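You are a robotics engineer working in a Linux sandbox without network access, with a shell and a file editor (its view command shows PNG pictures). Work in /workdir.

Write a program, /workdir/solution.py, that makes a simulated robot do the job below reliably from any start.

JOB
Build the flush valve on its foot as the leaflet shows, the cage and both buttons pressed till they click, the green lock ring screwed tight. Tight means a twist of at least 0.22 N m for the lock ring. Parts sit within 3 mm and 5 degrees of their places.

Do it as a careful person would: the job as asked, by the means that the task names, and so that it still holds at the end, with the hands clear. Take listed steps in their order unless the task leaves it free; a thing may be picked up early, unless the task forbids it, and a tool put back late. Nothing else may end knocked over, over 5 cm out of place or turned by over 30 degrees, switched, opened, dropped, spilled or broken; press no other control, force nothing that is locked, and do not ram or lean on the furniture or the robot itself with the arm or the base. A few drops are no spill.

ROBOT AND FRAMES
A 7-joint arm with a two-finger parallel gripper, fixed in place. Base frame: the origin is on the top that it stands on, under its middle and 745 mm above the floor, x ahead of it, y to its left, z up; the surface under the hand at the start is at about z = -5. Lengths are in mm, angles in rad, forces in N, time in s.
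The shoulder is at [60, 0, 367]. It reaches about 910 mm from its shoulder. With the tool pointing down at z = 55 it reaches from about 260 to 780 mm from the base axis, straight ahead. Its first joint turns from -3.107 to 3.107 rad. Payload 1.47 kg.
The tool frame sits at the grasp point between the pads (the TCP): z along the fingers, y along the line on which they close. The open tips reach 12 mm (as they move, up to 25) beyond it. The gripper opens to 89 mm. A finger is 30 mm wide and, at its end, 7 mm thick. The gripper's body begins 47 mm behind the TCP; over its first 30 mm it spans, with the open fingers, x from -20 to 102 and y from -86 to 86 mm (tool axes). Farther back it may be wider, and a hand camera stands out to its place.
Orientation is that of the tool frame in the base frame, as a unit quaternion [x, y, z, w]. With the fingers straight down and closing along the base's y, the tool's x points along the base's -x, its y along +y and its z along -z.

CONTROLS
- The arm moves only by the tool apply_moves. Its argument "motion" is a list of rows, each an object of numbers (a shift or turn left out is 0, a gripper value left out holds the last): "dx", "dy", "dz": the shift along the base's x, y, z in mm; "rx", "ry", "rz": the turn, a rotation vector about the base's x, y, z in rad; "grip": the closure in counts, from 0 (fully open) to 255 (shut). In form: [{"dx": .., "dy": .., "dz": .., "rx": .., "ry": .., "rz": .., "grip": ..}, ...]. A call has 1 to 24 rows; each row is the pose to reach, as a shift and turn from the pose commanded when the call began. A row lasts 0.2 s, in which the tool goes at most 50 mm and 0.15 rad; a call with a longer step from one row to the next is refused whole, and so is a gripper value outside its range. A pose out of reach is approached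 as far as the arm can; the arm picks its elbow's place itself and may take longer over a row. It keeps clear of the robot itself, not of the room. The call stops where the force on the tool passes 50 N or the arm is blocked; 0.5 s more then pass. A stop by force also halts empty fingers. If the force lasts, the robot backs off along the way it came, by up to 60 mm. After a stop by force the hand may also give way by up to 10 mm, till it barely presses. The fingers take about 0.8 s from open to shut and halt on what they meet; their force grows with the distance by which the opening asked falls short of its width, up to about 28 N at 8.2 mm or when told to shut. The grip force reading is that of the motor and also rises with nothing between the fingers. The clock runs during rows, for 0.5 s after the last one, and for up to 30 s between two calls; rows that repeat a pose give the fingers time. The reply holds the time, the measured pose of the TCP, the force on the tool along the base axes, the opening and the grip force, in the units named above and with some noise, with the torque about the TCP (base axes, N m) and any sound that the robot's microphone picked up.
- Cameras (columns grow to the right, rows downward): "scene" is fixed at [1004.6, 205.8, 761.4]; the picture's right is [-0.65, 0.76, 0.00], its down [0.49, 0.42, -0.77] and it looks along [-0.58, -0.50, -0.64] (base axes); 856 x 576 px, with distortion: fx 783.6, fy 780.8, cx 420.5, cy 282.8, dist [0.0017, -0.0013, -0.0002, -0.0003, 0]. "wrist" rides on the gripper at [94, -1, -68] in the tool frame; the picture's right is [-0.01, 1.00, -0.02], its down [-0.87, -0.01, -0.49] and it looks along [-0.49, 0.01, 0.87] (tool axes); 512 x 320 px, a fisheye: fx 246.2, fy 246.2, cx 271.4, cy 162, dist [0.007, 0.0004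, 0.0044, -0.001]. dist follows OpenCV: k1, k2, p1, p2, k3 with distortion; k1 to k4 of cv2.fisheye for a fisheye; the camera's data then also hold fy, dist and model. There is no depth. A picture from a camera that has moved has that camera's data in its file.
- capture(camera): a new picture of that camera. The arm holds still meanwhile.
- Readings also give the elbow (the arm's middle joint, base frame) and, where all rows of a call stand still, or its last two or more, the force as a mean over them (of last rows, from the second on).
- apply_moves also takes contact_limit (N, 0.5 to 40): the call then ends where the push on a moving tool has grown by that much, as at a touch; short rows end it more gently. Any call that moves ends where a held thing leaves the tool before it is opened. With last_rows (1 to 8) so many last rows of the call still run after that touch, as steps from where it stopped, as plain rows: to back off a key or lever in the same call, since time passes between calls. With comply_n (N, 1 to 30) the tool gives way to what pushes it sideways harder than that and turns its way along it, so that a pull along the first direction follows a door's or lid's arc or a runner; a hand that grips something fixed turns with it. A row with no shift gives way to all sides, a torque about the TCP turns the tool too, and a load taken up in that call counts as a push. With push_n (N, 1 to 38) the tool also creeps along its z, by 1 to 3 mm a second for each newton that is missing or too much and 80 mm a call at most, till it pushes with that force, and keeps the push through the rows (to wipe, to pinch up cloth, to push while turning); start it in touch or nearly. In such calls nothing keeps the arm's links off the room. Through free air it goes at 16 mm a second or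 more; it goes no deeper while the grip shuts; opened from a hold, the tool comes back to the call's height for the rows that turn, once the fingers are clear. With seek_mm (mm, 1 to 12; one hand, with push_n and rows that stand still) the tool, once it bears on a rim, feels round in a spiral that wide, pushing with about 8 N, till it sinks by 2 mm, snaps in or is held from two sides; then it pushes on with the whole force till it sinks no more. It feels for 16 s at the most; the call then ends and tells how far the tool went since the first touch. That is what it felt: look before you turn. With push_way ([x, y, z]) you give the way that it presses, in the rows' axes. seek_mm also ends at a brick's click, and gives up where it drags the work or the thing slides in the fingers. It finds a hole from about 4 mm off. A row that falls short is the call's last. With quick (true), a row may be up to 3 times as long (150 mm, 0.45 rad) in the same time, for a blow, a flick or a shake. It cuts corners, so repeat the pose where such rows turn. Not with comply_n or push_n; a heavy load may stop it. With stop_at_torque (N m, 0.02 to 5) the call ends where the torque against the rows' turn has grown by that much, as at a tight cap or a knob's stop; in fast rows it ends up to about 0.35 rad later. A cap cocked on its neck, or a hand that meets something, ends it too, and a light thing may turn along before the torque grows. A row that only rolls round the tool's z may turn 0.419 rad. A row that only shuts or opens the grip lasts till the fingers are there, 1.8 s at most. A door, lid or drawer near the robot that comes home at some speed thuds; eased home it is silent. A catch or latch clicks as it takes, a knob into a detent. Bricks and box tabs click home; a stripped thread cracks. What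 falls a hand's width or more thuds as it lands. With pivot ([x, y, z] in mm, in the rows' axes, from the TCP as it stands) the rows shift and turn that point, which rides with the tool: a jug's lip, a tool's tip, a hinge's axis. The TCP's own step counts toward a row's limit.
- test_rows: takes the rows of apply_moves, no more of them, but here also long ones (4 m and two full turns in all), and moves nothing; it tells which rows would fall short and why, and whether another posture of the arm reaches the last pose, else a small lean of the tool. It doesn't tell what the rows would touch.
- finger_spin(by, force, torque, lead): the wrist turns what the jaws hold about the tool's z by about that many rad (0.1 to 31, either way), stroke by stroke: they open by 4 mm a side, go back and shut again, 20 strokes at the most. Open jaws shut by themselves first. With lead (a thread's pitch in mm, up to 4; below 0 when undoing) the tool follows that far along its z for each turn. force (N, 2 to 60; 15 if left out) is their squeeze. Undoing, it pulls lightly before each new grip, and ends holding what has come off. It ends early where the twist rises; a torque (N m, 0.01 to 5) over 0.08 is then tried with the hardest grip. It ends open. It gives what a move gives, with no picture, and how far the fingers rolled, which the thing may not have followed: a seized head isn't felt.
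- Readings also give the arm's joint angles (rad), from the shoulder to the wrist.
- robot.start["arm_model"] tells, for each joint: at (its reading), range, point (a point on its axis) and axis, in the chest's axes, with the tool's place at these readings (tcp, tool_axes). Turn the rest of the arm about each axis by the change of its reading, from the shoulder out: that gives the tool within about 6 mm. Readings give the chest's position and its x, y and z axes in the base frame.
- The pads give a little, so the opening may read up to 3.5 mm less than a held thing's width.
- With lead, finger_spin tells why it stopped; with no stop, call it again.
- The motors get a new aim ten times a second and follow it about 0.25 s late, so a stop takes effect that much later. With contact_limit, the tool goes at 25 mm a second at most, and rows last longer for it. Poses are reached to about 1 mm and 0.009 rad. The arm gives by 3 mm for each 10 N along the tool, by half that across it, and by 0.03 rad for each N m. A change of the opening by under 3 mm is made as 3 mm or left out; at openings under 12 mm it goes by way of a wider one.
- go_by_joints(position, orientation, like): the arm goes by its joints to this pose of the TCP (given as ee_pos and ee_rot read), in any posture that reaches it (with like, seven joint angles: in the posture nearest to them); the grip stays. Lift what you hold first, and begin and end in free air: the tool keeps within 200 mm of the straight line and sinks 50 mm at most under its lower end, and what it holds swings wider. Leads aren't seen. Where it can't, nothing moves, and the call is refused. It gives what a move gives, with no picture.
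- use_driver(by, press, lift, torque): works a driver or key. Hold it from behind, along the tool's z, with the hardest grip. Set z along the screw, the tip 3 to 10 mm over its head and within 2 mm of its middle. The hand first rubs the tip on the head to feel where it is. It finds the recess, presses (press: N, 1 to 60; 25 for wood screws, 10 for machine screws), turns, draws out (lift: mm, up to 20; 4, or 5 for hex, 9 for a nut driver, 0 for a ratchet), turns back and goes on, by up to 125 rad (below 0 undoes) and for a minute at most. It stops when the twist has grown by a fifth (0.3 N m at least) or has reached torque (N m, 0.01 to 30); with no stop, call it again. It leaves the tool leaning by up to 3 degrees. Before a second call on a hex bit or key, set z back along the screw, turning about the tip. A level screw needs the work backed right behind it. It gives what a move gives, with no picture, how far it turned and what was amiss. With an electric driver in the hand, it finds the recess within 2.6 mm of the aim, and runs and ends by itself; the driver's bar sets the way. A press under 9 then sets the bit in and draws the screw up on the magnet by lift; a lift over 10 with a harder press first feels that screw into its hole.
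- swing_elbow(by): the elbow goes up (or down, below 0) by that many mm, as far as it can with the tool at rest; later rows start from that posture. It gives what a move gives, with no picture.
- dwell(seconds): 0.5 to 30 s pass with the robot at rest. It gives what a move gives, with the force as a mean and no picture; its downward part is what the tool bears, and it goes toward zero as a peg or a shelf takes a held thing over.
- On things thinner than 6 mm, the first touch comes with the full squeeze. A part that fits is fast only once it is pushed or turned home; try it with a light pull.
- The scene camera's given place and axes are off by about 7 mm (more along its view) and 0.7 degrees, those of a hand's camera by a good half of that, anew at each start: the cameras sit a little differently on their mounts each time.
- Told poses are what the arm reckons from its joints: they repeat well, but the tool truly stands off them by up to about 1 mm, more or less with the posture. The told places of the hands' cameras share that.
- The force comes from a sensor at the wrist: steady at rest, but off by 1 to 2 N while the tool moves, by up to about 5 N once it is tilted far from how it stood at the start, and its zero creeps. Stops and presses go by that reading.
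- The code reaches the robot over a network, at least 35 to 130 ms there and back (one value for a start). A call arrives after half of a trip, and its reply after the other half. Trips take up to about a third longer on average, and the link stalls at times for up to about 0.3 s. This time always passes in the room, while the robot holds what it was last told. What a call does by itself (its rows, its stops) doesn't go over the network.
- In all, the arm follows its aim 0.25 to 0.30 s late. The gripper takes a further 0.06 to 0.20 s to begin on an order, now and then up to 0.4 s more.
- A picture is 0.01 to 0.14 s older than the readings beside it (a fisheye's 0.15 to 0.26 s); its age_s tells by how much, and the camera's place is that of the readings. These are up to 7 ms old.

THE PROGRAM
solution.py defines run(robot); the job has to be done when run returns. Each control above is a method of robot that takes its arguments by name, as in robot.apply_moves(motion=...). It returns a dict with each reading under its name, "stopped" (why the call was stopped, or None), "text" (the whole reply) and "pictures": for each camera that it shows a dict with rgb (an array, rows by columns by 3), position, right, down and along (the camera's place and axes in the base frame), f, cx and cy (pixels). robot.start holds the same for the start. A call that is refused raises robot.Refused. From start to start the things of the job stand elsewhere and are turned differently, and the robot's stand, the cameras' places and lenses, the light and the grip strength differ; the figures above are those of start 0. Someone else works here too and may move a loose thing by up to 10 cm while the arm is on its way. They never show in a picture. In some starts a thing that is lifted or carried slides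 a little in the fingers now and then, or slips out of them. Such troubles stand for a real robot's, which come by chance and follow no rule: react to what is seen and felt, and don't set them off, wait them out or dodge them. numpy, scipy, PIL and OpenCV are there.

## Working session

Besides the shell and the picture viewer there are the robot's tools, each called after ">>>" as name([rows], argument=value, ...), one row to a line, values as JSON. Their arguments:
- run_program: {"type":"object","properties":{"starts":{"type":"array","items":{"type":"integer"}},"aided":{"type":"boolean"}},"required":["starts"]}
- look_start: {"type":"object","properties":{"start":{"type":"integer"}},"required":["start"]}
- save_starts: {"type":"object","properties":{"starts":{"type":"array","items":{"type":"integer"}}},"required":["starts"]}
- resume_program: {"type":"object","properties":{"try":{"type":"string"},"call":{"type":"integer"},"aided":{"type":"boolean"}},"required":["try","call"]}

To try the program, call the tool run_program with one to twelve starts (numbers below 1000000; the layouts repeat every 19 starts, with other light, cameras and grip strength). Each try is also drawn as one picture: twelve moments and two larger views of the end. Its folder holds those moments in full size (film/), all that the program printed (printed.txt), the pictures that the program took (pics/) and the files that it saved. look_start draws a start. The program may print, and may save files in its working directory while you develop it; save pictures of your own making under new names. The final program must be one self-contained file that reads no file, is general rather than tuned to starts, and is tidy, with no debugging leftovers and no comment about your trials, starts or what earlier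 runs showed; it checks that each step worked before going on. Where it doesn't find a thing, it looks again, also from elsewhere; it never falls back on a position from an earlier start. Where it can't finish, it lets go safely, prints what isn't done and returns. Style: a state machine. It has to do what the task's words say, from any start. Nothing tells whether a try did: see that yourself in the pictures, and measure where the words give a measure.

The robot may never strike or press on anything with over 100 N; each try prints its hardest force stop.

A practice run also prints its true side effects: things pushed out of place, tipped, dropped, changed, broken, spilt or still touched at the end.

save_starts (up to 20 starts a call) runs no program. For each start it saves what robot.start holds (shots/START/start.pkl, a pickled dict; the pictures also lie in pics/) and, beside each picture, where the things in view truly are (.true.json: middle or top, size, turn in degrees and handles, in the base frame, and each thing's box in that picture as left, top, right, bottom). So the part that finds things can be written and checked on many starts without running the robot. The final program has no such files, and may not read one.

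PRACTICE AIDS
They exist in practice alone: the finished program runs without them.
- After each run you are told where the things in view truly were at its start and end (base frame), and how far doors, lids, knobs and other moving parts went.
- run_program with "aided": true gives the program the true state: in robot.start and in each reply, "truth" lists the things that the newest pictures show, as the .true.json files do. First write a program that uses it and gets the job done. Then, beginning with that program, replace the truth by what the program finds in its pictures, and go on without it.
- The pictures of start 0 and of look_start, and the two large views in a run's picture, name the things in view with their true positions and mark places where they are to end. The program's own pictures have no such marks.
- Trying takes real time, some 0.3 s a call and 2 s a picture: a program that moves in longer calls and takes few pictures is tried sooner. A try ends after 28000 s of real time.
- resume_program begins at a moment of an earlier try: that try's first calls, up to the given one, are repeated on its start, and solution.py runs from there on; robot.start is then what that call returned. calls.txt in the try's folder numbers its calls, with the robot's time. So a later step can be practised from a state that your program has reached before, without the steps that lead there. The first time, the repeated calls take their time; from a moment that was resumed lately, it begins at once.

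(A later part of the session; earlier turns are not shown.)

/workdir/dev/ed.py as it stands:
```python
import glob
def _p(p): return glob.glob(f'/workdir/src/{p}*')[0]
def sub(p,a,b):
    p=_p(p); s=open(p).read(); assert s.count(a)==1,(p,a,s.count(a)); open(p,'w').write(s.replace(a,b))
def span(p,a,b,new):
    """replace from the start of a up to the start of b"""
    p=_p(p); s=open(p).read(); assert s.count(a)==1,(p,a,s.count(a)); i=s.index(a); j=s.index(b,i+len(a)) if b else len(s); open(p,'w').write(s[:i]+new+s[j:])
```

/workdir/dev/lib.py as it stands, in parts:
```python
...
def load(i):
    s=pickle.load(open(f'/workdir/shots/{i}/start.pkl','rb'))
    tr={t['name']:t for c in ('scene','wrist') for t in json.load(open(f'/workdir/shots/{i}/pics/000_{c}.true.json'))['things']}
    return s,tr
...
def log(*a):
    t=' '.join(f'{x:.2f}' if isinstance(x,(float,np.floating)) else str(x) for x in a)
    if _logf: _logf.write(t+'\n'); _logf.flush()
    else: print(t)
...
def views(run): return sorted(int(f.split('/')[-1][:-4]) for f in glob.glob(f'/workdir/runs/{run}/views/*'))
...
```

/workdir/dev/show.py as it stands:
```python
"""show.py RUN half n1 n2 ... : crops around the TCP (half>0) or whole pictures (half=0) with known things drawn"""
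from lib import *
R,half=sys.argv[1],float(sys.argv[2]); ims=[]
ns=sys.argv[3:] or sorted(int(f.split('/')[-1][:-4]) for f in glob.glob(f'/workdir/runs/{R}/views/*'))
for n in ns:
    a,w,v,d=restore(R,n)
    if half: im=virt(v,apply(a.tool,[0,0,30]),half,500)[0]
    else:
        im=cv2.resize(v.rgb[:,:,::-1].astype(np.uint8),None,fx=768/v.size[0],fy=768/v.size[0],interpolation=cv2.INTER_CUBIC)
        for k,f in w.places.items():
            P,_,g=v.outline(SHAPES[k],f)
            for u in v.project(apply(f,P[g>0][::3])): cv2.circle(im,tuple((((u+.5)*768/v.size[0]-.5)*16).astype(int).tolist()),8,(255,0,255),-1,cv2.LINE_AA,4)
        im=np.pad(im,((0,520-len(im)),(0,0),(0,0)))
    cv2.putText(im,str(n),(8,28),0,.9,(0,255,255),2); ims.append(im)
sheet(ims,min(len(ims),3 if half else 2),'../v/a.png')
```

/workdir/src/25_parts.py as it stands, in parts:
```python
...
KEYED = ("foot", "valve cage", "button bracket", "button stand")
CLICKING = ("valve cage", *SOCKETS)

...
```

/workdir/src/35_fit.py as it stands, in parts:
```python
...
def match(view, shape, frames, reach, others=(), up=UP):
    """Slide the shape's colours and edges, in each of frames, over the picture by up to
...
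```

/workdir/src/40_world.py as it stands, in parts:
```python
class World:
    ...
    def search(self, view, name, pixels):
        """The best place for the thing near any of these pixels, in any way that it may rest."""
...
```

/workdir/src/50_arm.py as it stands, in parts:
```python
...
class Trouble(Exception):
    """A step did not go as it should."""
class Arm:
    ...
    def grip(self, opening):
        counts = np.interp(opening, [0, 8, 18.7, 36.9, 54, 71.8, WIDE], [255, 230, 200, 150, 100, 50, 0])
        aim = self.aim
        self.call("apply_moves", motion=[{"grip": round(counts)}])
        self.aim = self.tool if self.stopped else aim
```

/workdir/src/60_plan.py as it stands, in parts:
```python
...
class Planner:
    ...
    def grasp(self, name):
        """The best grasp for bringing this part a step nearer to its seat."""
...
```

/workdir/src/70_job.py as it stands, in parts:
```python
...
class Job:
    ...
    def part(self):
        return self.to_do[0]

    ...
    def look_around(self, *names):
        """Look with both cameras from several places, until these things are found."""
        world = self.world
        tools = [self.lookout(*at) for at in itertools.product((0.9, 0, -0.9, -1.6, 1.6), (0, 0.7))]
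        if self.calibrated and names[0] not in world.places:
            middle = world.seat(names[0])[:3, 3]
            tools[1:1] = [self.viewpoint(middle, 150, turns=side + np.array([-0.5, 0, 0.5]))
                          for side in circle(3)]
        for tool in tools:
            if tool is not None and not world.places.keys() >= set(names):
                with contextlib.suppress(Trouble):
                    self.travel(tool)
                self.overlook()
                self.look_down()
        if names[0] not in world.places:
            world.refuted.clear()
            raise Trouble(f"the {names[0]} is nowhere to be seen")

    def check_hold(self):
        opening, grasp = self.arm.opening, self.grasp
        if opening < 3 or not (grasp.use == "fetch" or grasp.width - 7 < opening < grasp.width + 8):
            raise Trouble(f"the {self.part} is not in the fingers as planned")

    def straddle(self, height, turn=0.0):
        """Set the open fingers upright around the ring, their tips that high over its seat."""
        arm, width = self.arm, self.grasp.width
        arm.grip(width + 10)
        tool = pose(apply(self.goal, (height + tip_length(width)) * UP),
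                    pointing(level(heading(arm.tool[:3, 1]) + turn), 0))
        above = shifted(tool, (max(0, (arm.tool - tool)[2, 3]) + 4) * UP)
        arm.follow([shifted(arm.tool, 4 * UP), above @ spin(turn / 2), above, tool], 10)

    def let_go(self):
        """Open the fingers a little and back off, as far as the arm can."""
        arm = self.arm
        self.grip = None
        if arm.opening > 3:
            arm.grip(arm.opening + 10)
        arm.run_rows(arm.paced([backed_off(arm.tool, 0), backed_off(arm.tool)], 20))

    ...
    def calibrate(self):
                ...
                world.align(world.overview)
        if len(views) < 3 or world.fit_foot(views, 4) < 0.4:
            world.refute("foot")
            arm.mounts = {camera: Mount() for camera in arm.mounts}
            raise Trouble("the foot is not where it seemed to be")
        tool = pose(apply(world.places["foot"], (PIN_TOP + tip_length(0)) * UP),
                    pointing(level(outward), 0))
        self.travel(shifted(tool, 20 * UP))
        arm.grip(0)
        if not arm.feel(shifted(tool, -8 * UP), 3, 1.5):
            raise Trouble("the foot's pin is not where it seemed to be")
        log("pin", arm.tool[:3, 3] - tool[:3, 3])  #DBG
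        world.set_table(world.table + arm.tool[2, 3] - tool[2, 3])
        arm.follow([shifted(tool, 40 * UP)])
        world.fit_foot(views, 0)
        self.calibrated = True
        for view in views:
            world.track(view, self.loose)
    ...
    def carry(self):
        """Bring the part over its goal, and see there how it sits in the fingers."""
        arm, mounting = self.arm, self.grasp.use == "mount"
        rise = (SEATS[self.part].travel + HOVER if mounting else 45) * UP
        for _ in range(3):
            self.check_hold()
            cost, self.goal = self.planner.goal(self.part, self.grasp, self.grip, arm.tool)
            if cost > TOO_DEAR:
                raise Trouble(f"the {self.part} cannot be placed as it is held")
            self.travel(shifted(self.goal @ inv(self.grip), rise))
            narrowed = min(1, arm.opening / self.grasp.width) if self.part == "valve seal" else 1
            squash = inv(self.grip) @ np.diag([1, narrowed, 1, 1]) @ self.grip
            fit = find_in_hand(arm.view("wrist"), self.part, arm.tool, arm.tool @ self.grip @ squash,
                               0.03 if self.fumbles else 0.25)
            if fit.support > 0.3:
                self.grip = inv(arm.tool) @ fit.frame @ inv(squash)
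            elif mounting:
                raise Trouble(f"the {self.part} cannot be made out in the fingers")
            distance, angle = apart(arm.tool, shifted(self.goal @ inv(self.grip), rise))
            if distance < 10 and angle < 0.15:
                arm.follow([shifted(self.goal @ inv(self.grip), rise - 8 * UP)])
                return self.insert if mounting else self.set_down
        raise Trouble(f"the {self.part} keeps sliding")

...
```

>>> run_program(starts=[13,14], aided=true)

```text
start 13: the program ran to its end; ended at 877 s after 625 calls; force stops 0; side effects: fv seal on the floor; picture: runs/047_start13/film.png
truly, at the start (base frame, mm): valve seal middle [483.0, -274.0, 0.0], turned 99.0 degrees; overflow tube middle [267.0, -31.0, 45.0], turned -170.0 degrees; float middle [371.0, -45.0, 7.0], turned -62.0 degrees; button bracket middle [215.0, -240.0, 3.0], turned -161.0 degrees; valve cage middle [155.0, -279.0, 19.0], turned -6.0 degrees; lock ring middle [510.0, -106.0, 5.0], turned 86.0 degrees; full flush button middle [601.0, -289.0, 1.0], turned 144.0 degrees; half flush button middle [633.0, -25.0, -1.0], turned -28.0 degrees; leaflet middle [375.0, -447.0, 125.0], turned 179.0 degrees
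truly, at the end (base frame, mm): overflow tube middle [267.0, -31.0, 45.0], turned -170.0 degrees; float middle [371.0, -45.0, 7.0], turned -62.0 degrees; button bracket middle [215.0, -240.0, 3.0], turned -161.0 degrees; valve cage middle [155.0, -279.0, 19.0], turned -6.0 degrees; lock ring middle [510.0, -106.0, 5.0], turned 86.0 degrees; full flush button middle [601.0, -289.0, 1.0], turned 144.0 degrees; half flush button middle [633.0, -25.0, -1.0], turned -28.0 degrees; leaflet middle [375.0, -447.0, 125.0], turned 179.0 degrees; button stand middle [595.0, -218.0, 6.0], turned -153.0 degrees
carry: SABOTAGE flip
pick: the valve seal is not in the fingers as planned
locate: the valve seal is nowhere to be seen
locate: the valve seal is nowhere to be seen
locate: the valve seal is nowhere to be seen
locate: the valve seal is nowhere to be seen
locate: the valve seal is nowhere to be seen
locate: the valve seal is nowhere to be seen
locate: the valve seal is nowhere to be seen
locate: the valve seal is nowhere to be seen
locate: the valve seal is nowhere to be seen
locate: the valve seal is nowhere to be seen
locate: the valve seal is nowhere to be seen
locate: the valve seal is nowhere to be seen
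locate: the valve seal is nowhere to be seen
Not done: valve seal, overflow tube, float, valve cage, button bracket, lock ring, half flush button, full flush button

start 14: the program ran to its end; ended at 1117 s after 710 calls; force stops 0; side effects: fv seal on the floor; picture: runs/047_start14/film.png
truly, at the start (base frame, mm): valve seal middle [391.0, -375.0, 3.0], turned 17.0 degrees; overflow tube middle [578.0, -213.0, 48.0], turned -82.0 degrees; float middle [96.0, -452.0, 9.0], turned -68.0 degrees; button bracket middle [299.0, -107.0, 5.0], turned 129.0 degrees; valve cage middle [100.0, -370.0, 22.0], turned -80.0 degrees; lock ring middle [435.0, -135.0, 7.0], turned 9.0 degrees; full flush button middle [477.0, -437.0, 3.0], turned -26.0 degrees; half flush button middle [456.0, -258.0, 1.0], turned -34.0 degrees; button stand middle [550.0, -302.0, 8.0], turned 171.0 degrees; leaflet middle [299.0, -597.0, 128.0], turned -178.0 degrees
truly, at the end (base frame, mm): overflow tube middle [578.0, -213.0, 48.0], turned -82.0 degrees; float middle [96.0, -452.0, 9.0], turned -68.0 degrees; button bracket middle [299.0, -107.0, 5.0], turned 129.0 degrees; valve cage middle [100.0, -370.0, 22.0], turned -80.0 degrees; lock ring middle [435.0, -135.0, 7.0], turned 9.0 degrees; full flush button middle [477.0, -437.0, 3.0], turned -26.0 degrees; half flush button middle [456.0, -258.0, 1.0], turned -34.0 degrees; leaflet middle [299.0, -597.0, 128.0], turned -178.0 degrees
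carry: SABOTAGE flip
locate: the valve seal is nowhere to be seen
locate: the valve seal is nowhere to be seen
locate: the valve seal is nowhere to be seen
locate: the valve seal is nowhere to be seen
locate: the valve seal is nowhere to be seen
locate: the valve seal is nowhere to be seen
locate: the valve seal is nowhere to be seen
locate: the valve seal is nowhere to be seen
locate: the valve seal is nowhere to be seen
locate: the valve seal is nowhere to be seen
locate: the valve seal is nowhere to be seen
locate: the valve seal is nowhere to be seen
locate: the valve seal is nowhere to be seen
locate: the valve seal is nowhere to be seen
Not done: valve seal, overflow tube, float, valve cage, button bracket, lock ring, half flush button, full flush button
```

```bash
cd /workdir; for s in 13 14; do grep -n -E "seal|TROUBLE" runs/047_start$s/log.txt | grep -v "^[0-9]*:==" | grep -A22 SABOT | cut -c1-170 | head -24; done; ./sm '047_start13' | head -5
```

```text
114:TROUBLE carry ['valve seal'] SABOTAGE flip 
119:on seat valve seal 0.00 0.00 [0. 0. 0.] 0.00
128:found s valve seal 0.86 [470.26 185.39  -0.3 ] -1.00
130:grasp valve seal turn 48 cost 2.22 10.39 play 18 z [-0.46  0.46 -0.76] x [ 0.54 -0.54 -0.64]
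135:track w valve seal share 1.00 was 0.95 score 0.95 at [467.86 183.2   -0.3 ] up -1.00 moved 3.24
136:grasp valve seal turn 48 cost 0.90 9.79 play 18 z [-0.46  0.46 -0.76] x [ 0.54 -0.54 -0.64]
145:TROUBLE pick ['valve seal'] the valve seal is not in the fingers as planned 
151:track w valve seal share 1.00 was 0.00 score 0.00 at [457.56 202.34  -0.3 ] up -1.00 moved 21.74
152:on seat valve seal 0.00 0.00 [0. 0. 0.] 0.00
170:on seat valve seal 0.00 0.60 [ 0.11 -0.05 -3.57] 0.00
183:on seat valve seal 0.00 0.56 [ 0.05  0.01 -1.1 ] 0.00
201:on seat valve seal 0.00 0.60 [ 0.15 -0.1  -1.96] 0.00
219:on seat valve seal 0.00 0.57 [ 0.01  0.02 -1.84] 0.00
231:on seat valve seal 0.00 0.00 [0. 0. 0.] 0.00
243:on seat valve seal 0.00 0.58 [ 0.03  0.02 -0.88] 0.00
256:on seat valve seal 0.00 0.50 [ 0.03 -0.04 -6.11] -0.00
269:on seat valve seal 0.00 0.68 [-0.02  0.02 -1.43] -0.00
282:on seat valve seal 0.00 0.00 [0. 0. 0.] 0.00
295:on seat valve seal 0.00 0.71 [-0.01  0.03 -2.1 ] -0.00
308:on seat valve seal 0.00 0.00 [0. 0. 0.] 0.00
320:on seat valve seal 0.00 0.00 [0. 0. 0.] 0.00
332:on seat valve seal 0.00 0.00 [0. 0. 0.] 0.00
333:TROUBLE locate ['valve seal'] the valve seal is nowhere to be seen 
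102:TROUBLE carry ['valve seal'] SABOTAGE flip 
107:on seat valve seal 0.00 0.00 [0. 0. 0.] 0.00
126:on seat valve seal 0.00 0.70 [-0.09  0.08 -2.36] -0.00
136:found s valve seal 0.85 [-161.18 -288.      2.3 ] -1.00
142:grasp valve seal fetch 48 cost 1.45 13.03 play 18 z [ 0.  0. -1.] x [ 0.5  -0.87  0.  ]
148:track w valve seal share 1.00 was 0.99 score 0.99 at [-154.06 -284.48    2.3 ] up -1.00 moved 7.94
149:grasp valve seal fetch 48 cost 0.01 13.89 play 18 z [ 0.  0. -1.] x [ 0.5  -0.87  0.  ]
173:track w valve seal share 1.00 was 0.00 score 0.00 at [ -51.89 -269.62    2.3 ] up -1.00 moved 3.33
174:on seat valve seal 0.00 0.00 [0. 0. 0.] 0.00
195:on seat valve seal 0.00 0.69 [-0.07  0.05 -1.72] -0.00
210:on seat valve seal 0.00 0.61 [ 0.06  0.12 -1.82] 0.00
224:on seat valve seal 0.00 0.61 [-0.01 -0.14 -3.32] 0.00
239:on seat valve seal 0.00 0.29 [-0.03 -0.05 -3.43] 0.00
248:on seat valve seal 0.00 0.00 [0. 0. 0.] 0.00
261:on seat valve seal 0.00 0.65 [ 0.01 -0.04 -3.44] 0.00
274:on seat valve seal 0.00 0.64 [ 0.14  0.08 -1.82] -0.00
287:on seat valve seal 0.00 0.69 [ 0.01 -0.07 -2.73] 0.00
300:on seat valve seal 0.00 0.00 [0. 0. 0.] 0.00
313:on seat valve seal 0.00 0.65 [-0.   -0.01 -4.56] 0.00
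326:on seat valve seal 0.00 0.00 [0. 0. 0.] 0.00
340:on seat valve seal 0.00 0.74 [-0.09  0.03 -0.27] 0.00
353:on seat valve seal 0.00 0.00 [0. 0. 0.] 0.00
354:TROUBLE locate ['valve seal'] the valve seal is nowhere to be seen 
## 047_start13
26 seal stand 17: L0.99 thud 
   !carry SABOTAGE flip 
45 seal turn 48: L0.81 
   !pick the valve seal is not in the fingers as planned 
```

```bash
cd /workdir && sed -n 137,151p runs/047_start13/log.txt | cut -c1-190; sed -n 150,176p runs/047_start14/log.txt | cut -c1-190; ./py show.py 047_start13 0 44 50 55 56; cp v/a.png v/b.png; ./py show.py 047_start14 0 $(sed -n 150,178p runs/047_start14/log.txt | grep view | awk '{print $2}')
```

```text
== pick ['valve seal'] call 45 cpu 26
   # 46 apply {'n': 2} 100.20 [495.5, 155.2, 81.5] F [-0.1, -0.1, 0.8] o 65.60 
   # 47 apply {'n': 1, 'grip': 66} 100.90 [495.6, 155.2, 81.5] F [-0.2, 0.0, 0.8] o 65.60 mean force: [-0.19, -0.04, 0.76]
   # 48 apply {'contact_limit': 6, 'n': 16} 104.70 [470.7, 180.2, 40.1] F [0.4, 0.0, 0.5] o 65.60 
   # 49 apply {'contact_limit': 6, 'n': 6} 106.50 [471.1, 180.3, 24.8] F [-0.1, 0.3, 0.6] o 65.60 
   view 50 wrist
last look 0.81
   # 51 apply {'n': 1, 'grip': 255} 108.00 [471.1, 180.2, 25.0] F [-0.3, 0.2, 1.0] o 22.40 mean force: [-0.18, 0.27, 0.85]
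TROUBLE pick ['valve seal'] the valve seal is not in the fingers as planned 
== recover ['valve seal'] call 51 cpu 26
   # 52 dwell {'seconds': 1.5} 110.00 [471.1, 180.2, 25.0] F [-0.3, 0.3, 0.9] o 22.40 mean force: [-0.32, 0.25, 1.01]
   # 53 apply {'n': 1, 'grip': 162} 111.00 [471.1, 180.2, 24.9] F [-0.2, 0.5, 0.5] o 33.30 mean force: [-0.17, 0.35, 0.62]
   # 54 apply {'n': 6} 112.80 [496.4, 154.8, 81.8] F [-0.2, 0.1, 0.4] o 33.30 
   view 55 wrist
track w valve seal share 1.00 was 0.00 score 0.00 at [457.56 202.34  -0.3 ] up -1.00 moved 21.74
== pick ['valve seal'] call 52 cpu 27
   # 53 apply {'n': 2} 117.60 [-154.2, -285.0, 93.0] F [0.0, 0.1, 0.0] o 65.50 
   # 54 apply {'n': 1, 'grip': 66} 118.50 [-154.4, -285.1, 93.0] F [0.0, 0.0, 0.0] o 65.50 mean force: [0.02, 0.02, 0.08]
   # 55 apply {'contact_limit': 6, 'n': 16} 122.50 [-154.3, -284.3, 37.6] F [0.1, 0.0, 0.6] o 65.50 
   # 56 apply {'contact_limit': 6, 'n': 6} 124.30 [-153.8, -284.8, 23.1] F [0.2, -0.1, 0.0] o 65.50 
   view 57 wrist
last look 0.99
   # 58 apply {'n': 1, 'grip': 255} 126.00 [-153.9, -284.8, 23.6] F [0.1, 0.1, 1.3] o 22.50 mean force: [0.23, 0.02, 0.88]
picked 22.50 [-0.36 -0.02 13.8 ] [ 0. -0.  1.]
   # 59 apply {'n': 7} 128.00 [-154.3, -284.1, 92.8] F [-0.1, 0.1, 0.4] o 22.50 
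== carry ['valve seal'] call 59 cpu 28
way 0 spare 45.00 60.00 q [-1.95  0.16 -0.    2.87 -0.    0.11 -0.91]
   # 60 apply {'n': 8} 130.40 [-48.6, -268.9, 68.6] F [0.0, 0.1, 0.2] o 22.50 
   view 61 wrist
truth in hand [ 0.8 -0.3  0.7] tilt 180 180
in hand 0.79 [ 0.11  0.51 -0.  ] slid 0.86 [0.56 1.17] 
   # 62 apply {'n': 4} 132.30 [-48.1, -269.3, 60.8] F [0.1, 0.2, 0.2] o 22.50 
== set_down ['valve seal'] call 62 cpu 28
   # 63 apply {'contact_limit': 3, 'n': 18} 136.00 [-48.6, -268.9, 23.4] F [-0.1, 0.2, 0.3] o 22.50 stopped in row 16: TOUCH
down -0.20
   # 64 apply {'n': 1, 'grip': 162} 137.30 [-48.2, -268.4, 23.5] F [-0.1, 0.0, 0.1] o 33.20 mean force: [-0.12, 0.2, 0.41]
   # 65 apply {'n': 6} 139.20 [-46.9, -267.6, 93.5] F [-0.1, 0.0, 0.1] o 32.80 
   view 66 wrist
track w valve seal share 1.00 was 0.00 score 0.00 at [ -51.89 -269.62    2.3 ] up -1.00 moved 3.33
on seat valve seal 0.00 0.00 [0. 0. 0.] 0.00
== locate ['valve seal'] call 66 cpu 28
   view 67 sceneTraceback (most recent call last):
  File "/workdir/dev/show.py", line 6, in <module>
    a,w,v,d=restore(R,n)
            ~~~~~~~^^^^^
  File "/workdir/dev/lib.py", line 42, in restore
    run=glob.glob(f'/workdir/runs/{run}')[0]; d=pickle.load(open(f'{run}/views/{n}.pkl','rb'))
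                                                            ~~~~^^^^^^^^^^^^^^^^^^^^^^^^^^^^^
FileNotFoundError: [Errno 2] No such file or directory: '/workdir/runs/047_start13/views/44.pkl'
```

View /workdir/v/b.png

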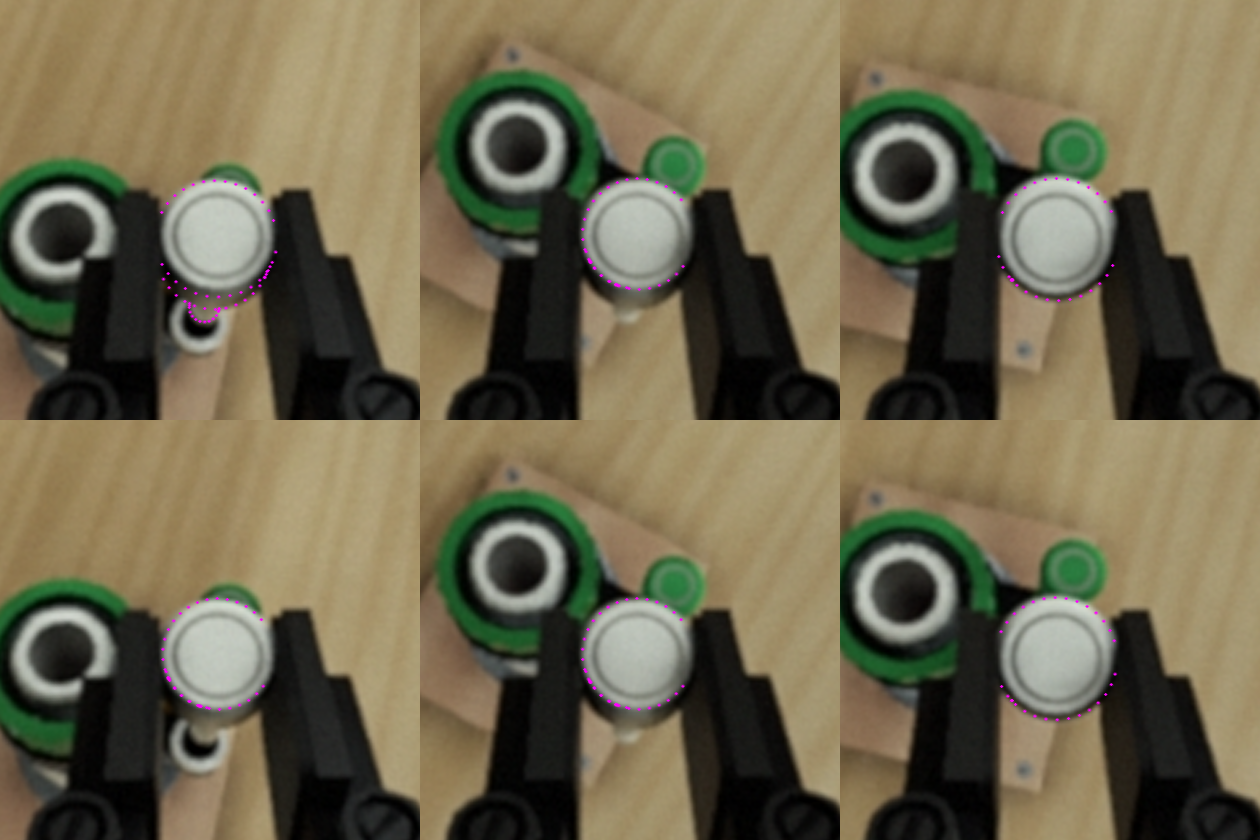

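View /workdir/v/a.png

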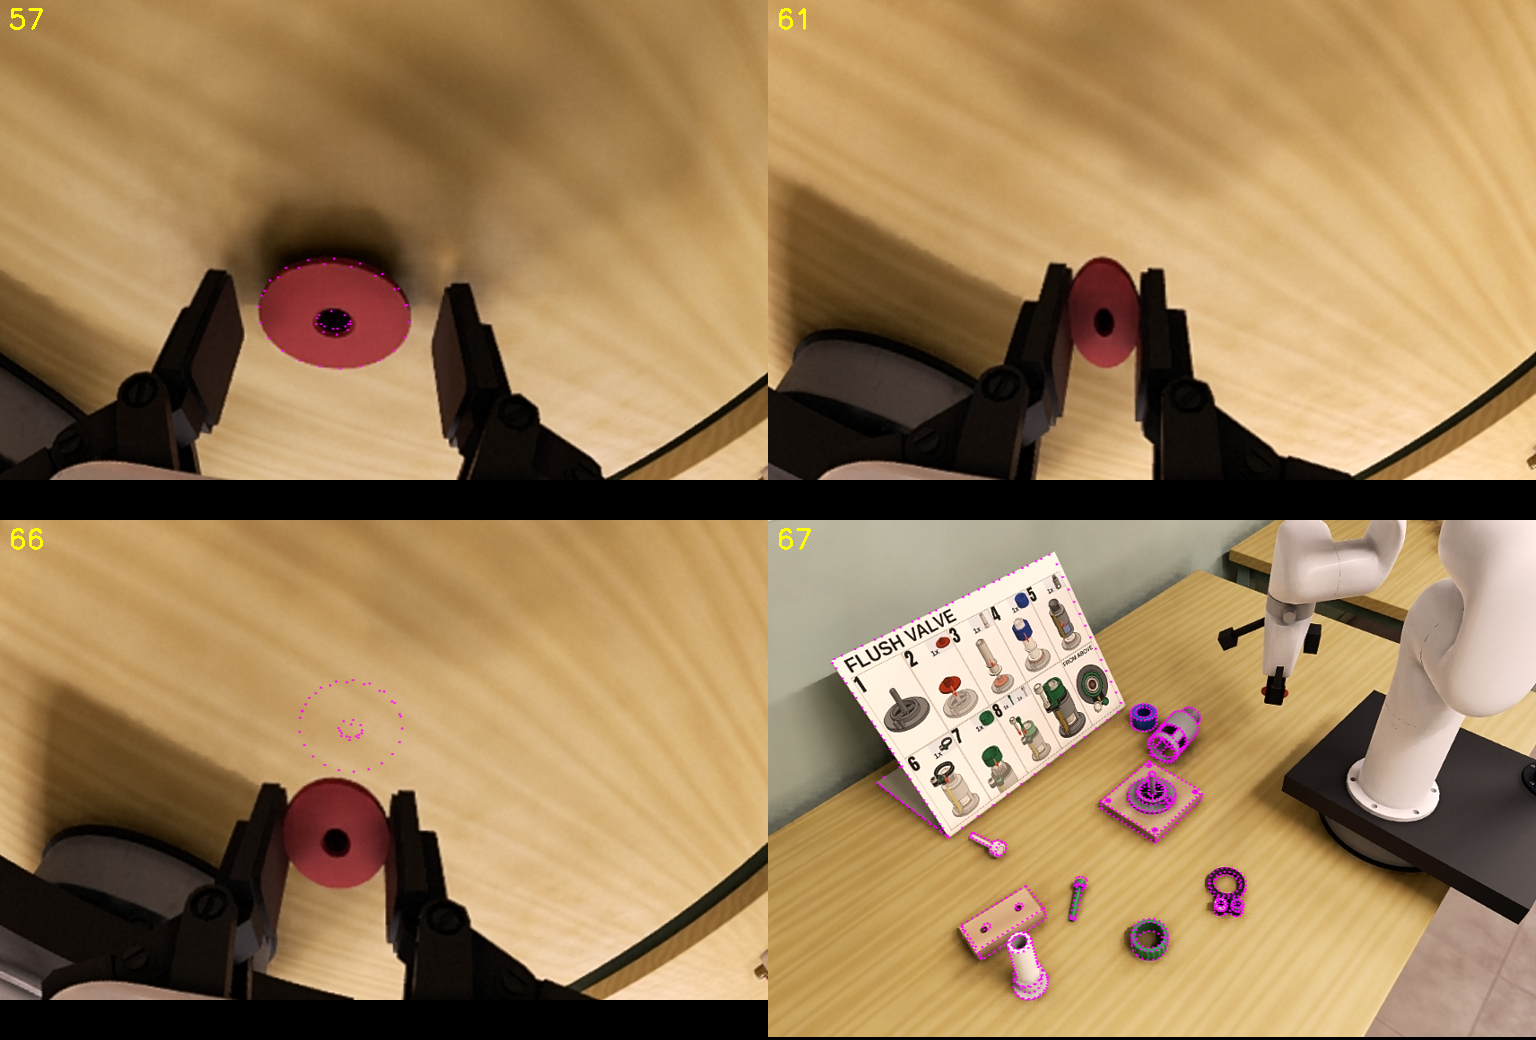

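```bash
cd /workdir && grep -h -A12 "== pick \['valve seal" runs/0*/log.txt | grep "^picked" | awk '{printf "%s ",$2}'; cat > dev/e5.py <<'E'
from ed import *
span('70','''    def check_hold(self''','''    def straddle''','''    def check_hold(self):
        opening, width = self.arm.opening, self.grasp.width
        fits = opening < width + 8 and (opening > width - 7 or self.part in SOFT)
        if opening < 3 or not (fits or self.grasp.use == "fetch"):
            raise Trouble(f"the {self.part} is not in the fingers as planned")

''')
sub('70','''            arm.grip(arm.opening + 10)''','''            arm.grip(max(arm.opening, self.grasp.width if self.grasp else 0) + 10)''')
sub('70','''        arm.grip(0)
        self.check_hold()''','''        arm.grip(grasp.width - 18 if self.part in SOFT else 0)
        self.check_hold()''')
sub('70','''if self.part == "valve seal" else 1''','''if self.part in SOFT else 1''')
sub('25','''CLICKING = (''','''SOFT = ("valve seal",)
CLICKING = (''')
sub('70','''            world.refuted.clear()
''','''            world.refuted.clear()
            self.troubles[len(self.to_do)] += 3
''')
E
./py e5.py
```

```text
0.00 18.10 17.60 17.30 15.60 17.30 18.00 14.80 18.00 17.80 17.90 15.10 15.90 17.70 18.10 17.90 16.40 16.40 18.10 17.80 15.90 17.70 17.70 17.70 17.70 18.10 17.60 15.70 18.00 17.20 15.60 15.90 17.60 17.70 17.70 18.10 22.50 
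```

>>> run_program(starts=[13,14], aided=true)

```text
start 13: the program ran to its end; ended at 334 s after 182 calls; force stops 0; side effects: none; picture: runs/048_start13/film.png
truly, at the start (base frame, mm): valve seal middle [483.0, -274.0, 0.0], turned 99.0 degrees; overflow tube middle [267.0, -31.0, 45.0], turned -170.0 degrees; float middle [371.0, -45.0, 7.0], turned -62.0 degrees; button bracket middle [215.0, -240.0, 3.0], turned -161.0 degrees; valve cage middle [155.0, -279.0, 19.0], turned -6.0 degrees; lock ring middle [510.0, -106.0, 5.0], turned 86.0 degrees; full flush button middle [601.0, -289.0, 1.0], turned 144.0 degrees; half flush button middle [633.0, -25.0, -1.0], turned -28.0 degrees; leaflet middle [375.0, -447.0, 125.0], turned 179.0 degrees
truly, at the end (base frame, mm): valve seal middle [284.0, -148.0, 18.0], turned 59.0 degrees; overflow tube middle [267.0, -31.0, 45.0], turned -170.0 degrees; float middle [371.0, -45.0, 7.0], turned -62.0 degrees; button bracket middle [215.0, -240.0, 3.0], turned -161.0 degrees; valve cage middle [155.0, -279.0, 19.0], turned -6.0 degrees; lock ring middle [510.0, -106.0, 5.0], turned 86.0 degrees; full flush button middle [601.0, -289.0, 1.0], turned 144.0 degrees; half flush button middle [633.0, -25.0, -1.0], turned -28.0 degrees; leaflet middle [375.0, -447.0, 125.0], turned 179.0 degrees; button stand middle [595.0, -218.0, 6.0], turned -153.0 degrees
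carry: SABOTAGE flip
carry: SABOTAGE 30
pick: the valve seal has moved
pick: the fingers met something
pick: the fingers met something
approach: no way to take the valve seal
approach: no way to take the valve seal
approach: no way to take the valve seal
approach: no way to take the valve seal
approach: no way to take the valve seal
approach: no way to take the valve seal
approach: no way to take the valve seal
approach: no way to take the valve seal
approach: no way to take the valve seal
approach: no way to take the valve seal
Not done: valve seal, overflow tube, float, valve cage, button bracket, lock ring, half flush button, full flush button

start 14: the program ran to its end; ended at 639 s after 375 calls; force stops 1, the hardest at 50 N; side effects: fv float on the floor; picture: runs/048_start14/film.png
truly, at the start (base frame, mm): valve seal middle [391.0, -375.0, 3.0], turned 17.0 degrees; overflow tube middle [578.0, -213.0, 48.0], turned -82.0 degrees; float middle [96.0, -452.0, 9.0], turned -68.0 degrees; button bracket middle [299.0, -107.0, 5.0], turned 129.0 degrees; valve cage middle [100.0, -370.0, 22.0], turned -80.0 degrees; lock ring middle [435.0, -135.0, 7.0], turned 9.0 degrees; full flush button middle [477.0, -437.0, 3.0], turned -26.0 degrees; half flush button middle [456.0, -258.0, 1.0], turned -34.0 degrees; button stand middle [550.0, -302.0, 8.0], turned 171.0 degrees; leaflet middle [299.0, -597.0, 128.0], turned -178.0 degrees
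truly, at the end (base frame, mm): valve seal middle [240.0, -304.0, 35.0], turned 107.0 degrees; overflow tube middle [241.0, -305.0, 83.0], turned -76.0 degrees; float middle [954.0, 1228.0, -721.0], turned -90.0 degrees; button bracket middle [299.0, -107.0, 5.0], turned 129.0 degrees; valve cage middle [100.0, -370.0, 22.0], turned -80.0 degrees; lock ring middle [435.0, -135.0, 7.0], turned 9.0 degrees; full flush button middle [477.0, -437.0, 3.0], turned -26.0 degrees; half flush button middle [459.0, -187.0, 2.0], turned 84.0 degrees; leaflet middle [299.0, -597.0, 128.0], turned -178.0 degrees
carry: SABOTAGE flip
carry: SABOTAGE 30
carry: the part slipped out of the fingers
carry: SABOTAGE 40
carry: SABOTAGE 35
locate: the float is nowhere to be seen
locate: the float is nowhere to be seen
locate: the float is nowhere to be seen
locate: the float is nowhere to be seen
Not done: float, valve cage, button bracket, lock ring, half flush button, full flush button
```

```bash
cd /workdir; ./sm '048_start13' | head -12;  ./sm '048_start14' | head -20; grep -E "seal|TROUBLE|view" runs/048_start13/log.txt | grep -v "^==" | grep -A42 "SABOTAGE 30" | cut -c1-170
```

```text
## 048_start13
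26 seal stand 17: L0.98 thud 
   !carry SABOTAGE flip 
46 seal mount 17: L0.95 
   !carry SABOTAGE 30 
66 seal fetch 48: L0.29 
   !pick the valve seal has moved 
83 seal fetch 48: 
   !pick the fingers met something 
98 seal fetch 48: 
   !pick the fingers met something 
   !approach no way to take the valve seal 
## 048_start14
29 seal stand 17: L0.98 thud 
   !carry SABOTAGE flip 
49 seal mount 17: L0.96 
   !carry SABOTAGE 30 
68 seal mount 17: L0.97 H0.53/0.72 f33.8 f33.3 s-1.5 f-1.5 V0.83/0.89/0.7 
89 tube mount 28: L0.55 thud 
   !carry the part slipped out of the fingers 
104 tube stand 28: L0.84 TRUE(-1 -1 -2 t3) H0.72/0.71 d3.1 
123 tube mount 28: L0.70 
   !carry SABOTAGE 40 
142 tube stand 28: L0.77 H0.80/0.74 d1.1 
164 tube mount 28: L0.67 H0.65/0.55 f-0.5 V0.76/0.83/-0.8 
182 float mount 48: L0.97 thud 
   !carry SABOTAGE 35 thud 
   !locate the float is nowhere to be seen 
   !locate the float is nowhere to be seen 
   !locate the float is nowhere to be seen 
   !locate the float is nowhere to be seen
TROUBLE carry ['valve seal'] SABOTAGE 30 
   view 60 wrist
on seat valve seal 0.00 0.75 [ 0.13  0.1  -0.85] 0.00
found w valve seal 0.96 [ 271.76 -146.5    -0.  ] -1.00
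   view 61 scene
   view 63 wrist
grasp valve seal fetch 48 cost 5.31 18.31 play 18 z [-0.29  0.08 -0.96] x [ 0.92 -0.25 -0.3 ]
   view 66 wrist
grasp valve seal fetch 48 cost 4.09 17.08 play 18 z [-0.29  0.08 -0.96] x [ 0.92 -0.25 -0.3 ]
   view 71 wrist
TROUBLE pick ['valve seal'] the valve seal has moved 
   view 75 wrist
   view 76 scene
   view 79 wrist
track w valve seal share 0.57 was 0.85 score 0.85 at [ 283.21 -154.84   -0.  ] up -1.00 moved 14.17
grasp valve seal fetch 48 cost 45.73 59.09 play 18 z [ 0.19 -0.05 -0.98] x [ 0.95 -0.25  0.2 ]
   view 83 wrist
grasp valve seal fetch 48 cost 44.87 58.23 play 18 z [ 0.19 -0.05 -0.98] x [ 0.95 -0.25  0.2 ]
TROUBLE pick ['valve seal'] the fingers met something 
   view 91 wrist
   view 92 scene
   view 95 wrist
grasp valve seal fetch 48 cost 45.65 59.87 play 18 z [ 0.29 -0.08 -0.96] x [-0.92  0.25 -0.3 ]
   view 98 wrist
grasp valve seal fetch 48 cost 44.37 58.64 play 18 z [ 0.29 -0.08 -0.96] x [-0.92  0.25 -0.3 ]
TROUBLE pick ['valve seal'] the fingers met something 
   view 106 wrist
   view 107 scene
   view 110 wrist
TROUBLE approach ['valve seal'] no way to take the valve seal 
   view 114 wrist
   view 115 scene
   view 118 wrist
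TROUBLE approach ['valve seal'] no way to take the valve seal 
   view 122 wrist
   view 123 scene
   view 125 wrist
TROUBLE approach ['valve seal'] no way to take the valve seal 
   view 129 wrist
   view 130 scene
   view 133 wrist
TROUBLE approach ['valve seal'] no way to take the valve seal 
   view 137 wrist
```

```bash
cd /workdir && ./py show.py 048_start13 0 60 66 79 110; grep -E "seal" runs/048_start13/log.txt | grep -v "^==" | grep -B12 "SABOTAGE 30" | cut -c1-170
```

```text
track w valve seal share 1.00 was 0.97 score 0.97 at [ 483.04 -275.14   -0.  ] up 1.00 moved 0.95
track w valve seal share 0.77 was 0.98 score 0.98 at [ 482.64 -275.07   -0.  ] up 1.00 moved 0.41
track s valve seal share 1.00 was 0.95 score 0.95 at [ 482.58 -274.98   -0.  ] up 1.00 moved 0.11
grasp valve seal stand 17.80 cost 4.66 7.18 play 18.00 z [ 0.62 -0.36 -0.7 ] x [ 0.6  -0.35  0.72]
track w valve seal share 1.00 was 0.98 score 0.98 at [ 482.24 -273.42   -0.  ] up 1.00 moved 1.70
grasp valve seal stand 17.80 cost 3.23 5.36 play 18.00 z [ 0.62 -0.36 -0.7 ] x [ 0.6  -0.35  0.72]
TROUBLE carry ['valve seal'] SABOTAGE flip 
on seat valve seal 0.00 0.00 [0. 0. 0.] 0.00
found s valve seal 0.90 [522.97 202.54  -0.  ] 1.00
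grasp valve seal mount 17.80 cost 1.61 4.32 play 18.00 z [-0. -0. -1.] x [ 1. -0. -0.]
track w valve seal share 1.00 was 0.95 score 0.95 at [519.26 200.8   -0.  ] up 1.00 moved 4.10
grasp valve seal mount 17.80 cost 0.01 2.71 play 18.00 z [-0. -0. -1.] x [ 1.  0. -0.]
TROUBLE carry ['valve seal'] SABOTAGE 30 
```

View /workdir/v/a.png

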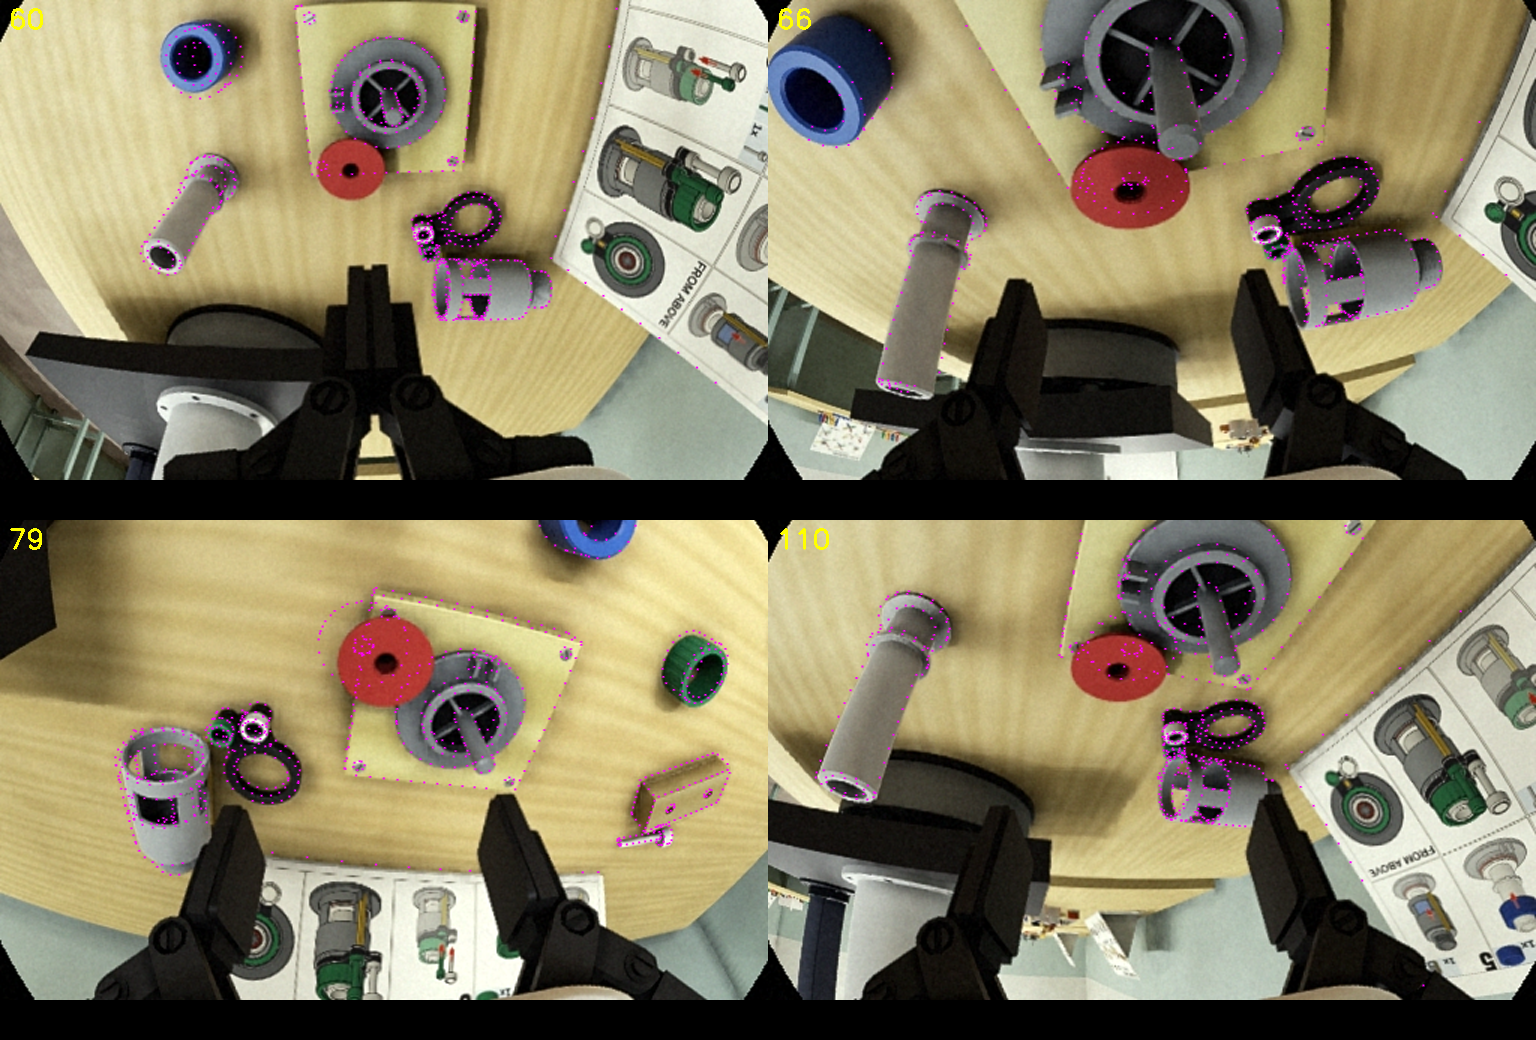

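```bash
cd /workdir && cat > dev/drops.py <<'E'
from lib import *
import os
for f in sorted(glob.glob('/workdir/runs/%s/log.txt'%(sys.argv[1] if len(sys.argv)>1 else '*'))):
    R=f.split('/')[-2]; part=None; foot=None; last=-9; V=views(R)
    for l in open(f):
        if l.startswith('=='): m=re.search(r"== (\w+) \['(.*)'\]",l); st,part=m.groups() if m else (0,0)
        if l.startswith('foot'): foot=np.array([float(x) for x in re.findall(r'-?\d+\.\d*',l)[:3]])
        m=re.match(r"\s+# (\d+) (\w+) (\{.*?\}) [\d.]+ (\[.*?\])",l)
        if m and 'left the tool' in l and foot is not None:
            n=int(m[1]); p=np.array(eval(m[4]))
            if n-last<4: continue
            last=n; t=None
            for k in [v for v in V if v>n][2:3]:
                t=pickle.load(open(f'/workdir/runs/{R}/views/{k}.pkl','rb'))['truth'].get(part)
            if t: print(R,st,part[:16],'tcp h %.0f, from foot %.0f -> lands %.0f away, %.0f from foot, z %.0f tilt %s'%(p[2]-foot[2],norm((p-foot)[:2]),norm((t['centre']-p)[:2]),norm((t['centre']-foot)[:2]),t['centre'][2]-foot[2],t['tilt']))
E
./py drops.py
```

```text
014_start14 carry valve cage tcp h 213, from foot 338 -> lands 134 away, 409 from foot, z 93 tilt 1
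014_start14 carry valve cage tcp h 261, from foot 405 -> lands 27 away, 382 from foot, z 94 tilt 27
021_start7 carry half flush butto tcp h 80, from foot 671 -> lands 251 away, 496 from foot, z 166 tilt 0
024_start4 pick valve cage tcp h 93, from foot 213 -> lands 51 away, 240 from foot, z 27 tilt 90
024_start4 carry valve cage tcp h 169, from foot 201 -> lands 92 away, 110 from foot, z 29 tilt 90
024_start4 pick valve cage tcp h 99, from foot 127 -> lands 5 away, 127 from foot, z 33 tilt 84
024_start6 carry valve cage tcp h 267, from foot 178 -> lands 8 away, 184 from foot, z 54 tilt 0
024_start6 carry full flush butto tcp h 347, from foot 171 -> lands 46 away, 212 from foot, z 8 tilt 82
024_start6 set_down full flush butto tcp h 48, from foot 197 -> lands 13 away, 193 from foot, z 8 tilt 82
024_start6 pick full flush butto tcp h 96, from foot 201 -> lands 17 away, 203 from foot, z 8 tilt 82
024_start6 carry full flush butto tcp h 73, from foot 191 -> lands 43 away, 196 from foot, z 8 tilt 82
024_start6 carry full flush butto tcp h 73, from foot 193 -> lands 58 away, 235 from foot, z 8 tilt 82
024_start6 carry full flush butto tcp h 72, from foot 287 -> lands 25 away, 267 from foot, z 8 tilt 82
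024_start8 carry lock ring tcp h 169, from foot 125 -> lands 144 away, 268 from foot, z 12 tilt 180
024_start8 carry half flush butto tcp h 206, from foot 216 -> lands 28 away, 190 from foot, z 7 tilt 86
025_start3 pick valve seal tcp h 89, from foot 439 -> lands 0 away, 439 from foot, z 8 tilt 0
025_start3 pick valve cage tcp h 106, from foot 159 -> lands 13 away, 164 from foot, z 27 tilt 90
025_start3 pick valve cage tcp h 173, from foot 272 -> lands 66 away, 299 from foot, z 33 tilt 90
025_start6 pick full flush butto tcp h 58, from foot 94 -> lands 33 away, 81 from foot, z 8 tilt 82
046_start17 carry full flush butto tcp h 205, from foot 132 -> lands 185 away, 92 from foot, z 8 tilt 82
046_start18 carry valve cage tcp h 121, from foot 232 -> lands 50 away, 184 from foot, z 27 tilt 90
046_start35 pick float tcp h 107, from foot 142 -> lands 8 away, 147 from foot, z 14 tilt 0
046_start35 carry valve cage tcp h 116, from foot 189 -> lands 69 away, 163 from foot, z 54 tilt 0
048_start14 carry overflow tube tcp h 205, from foot 83 -> lands 192 away, 256 from foot, z 18 tilt 94
```

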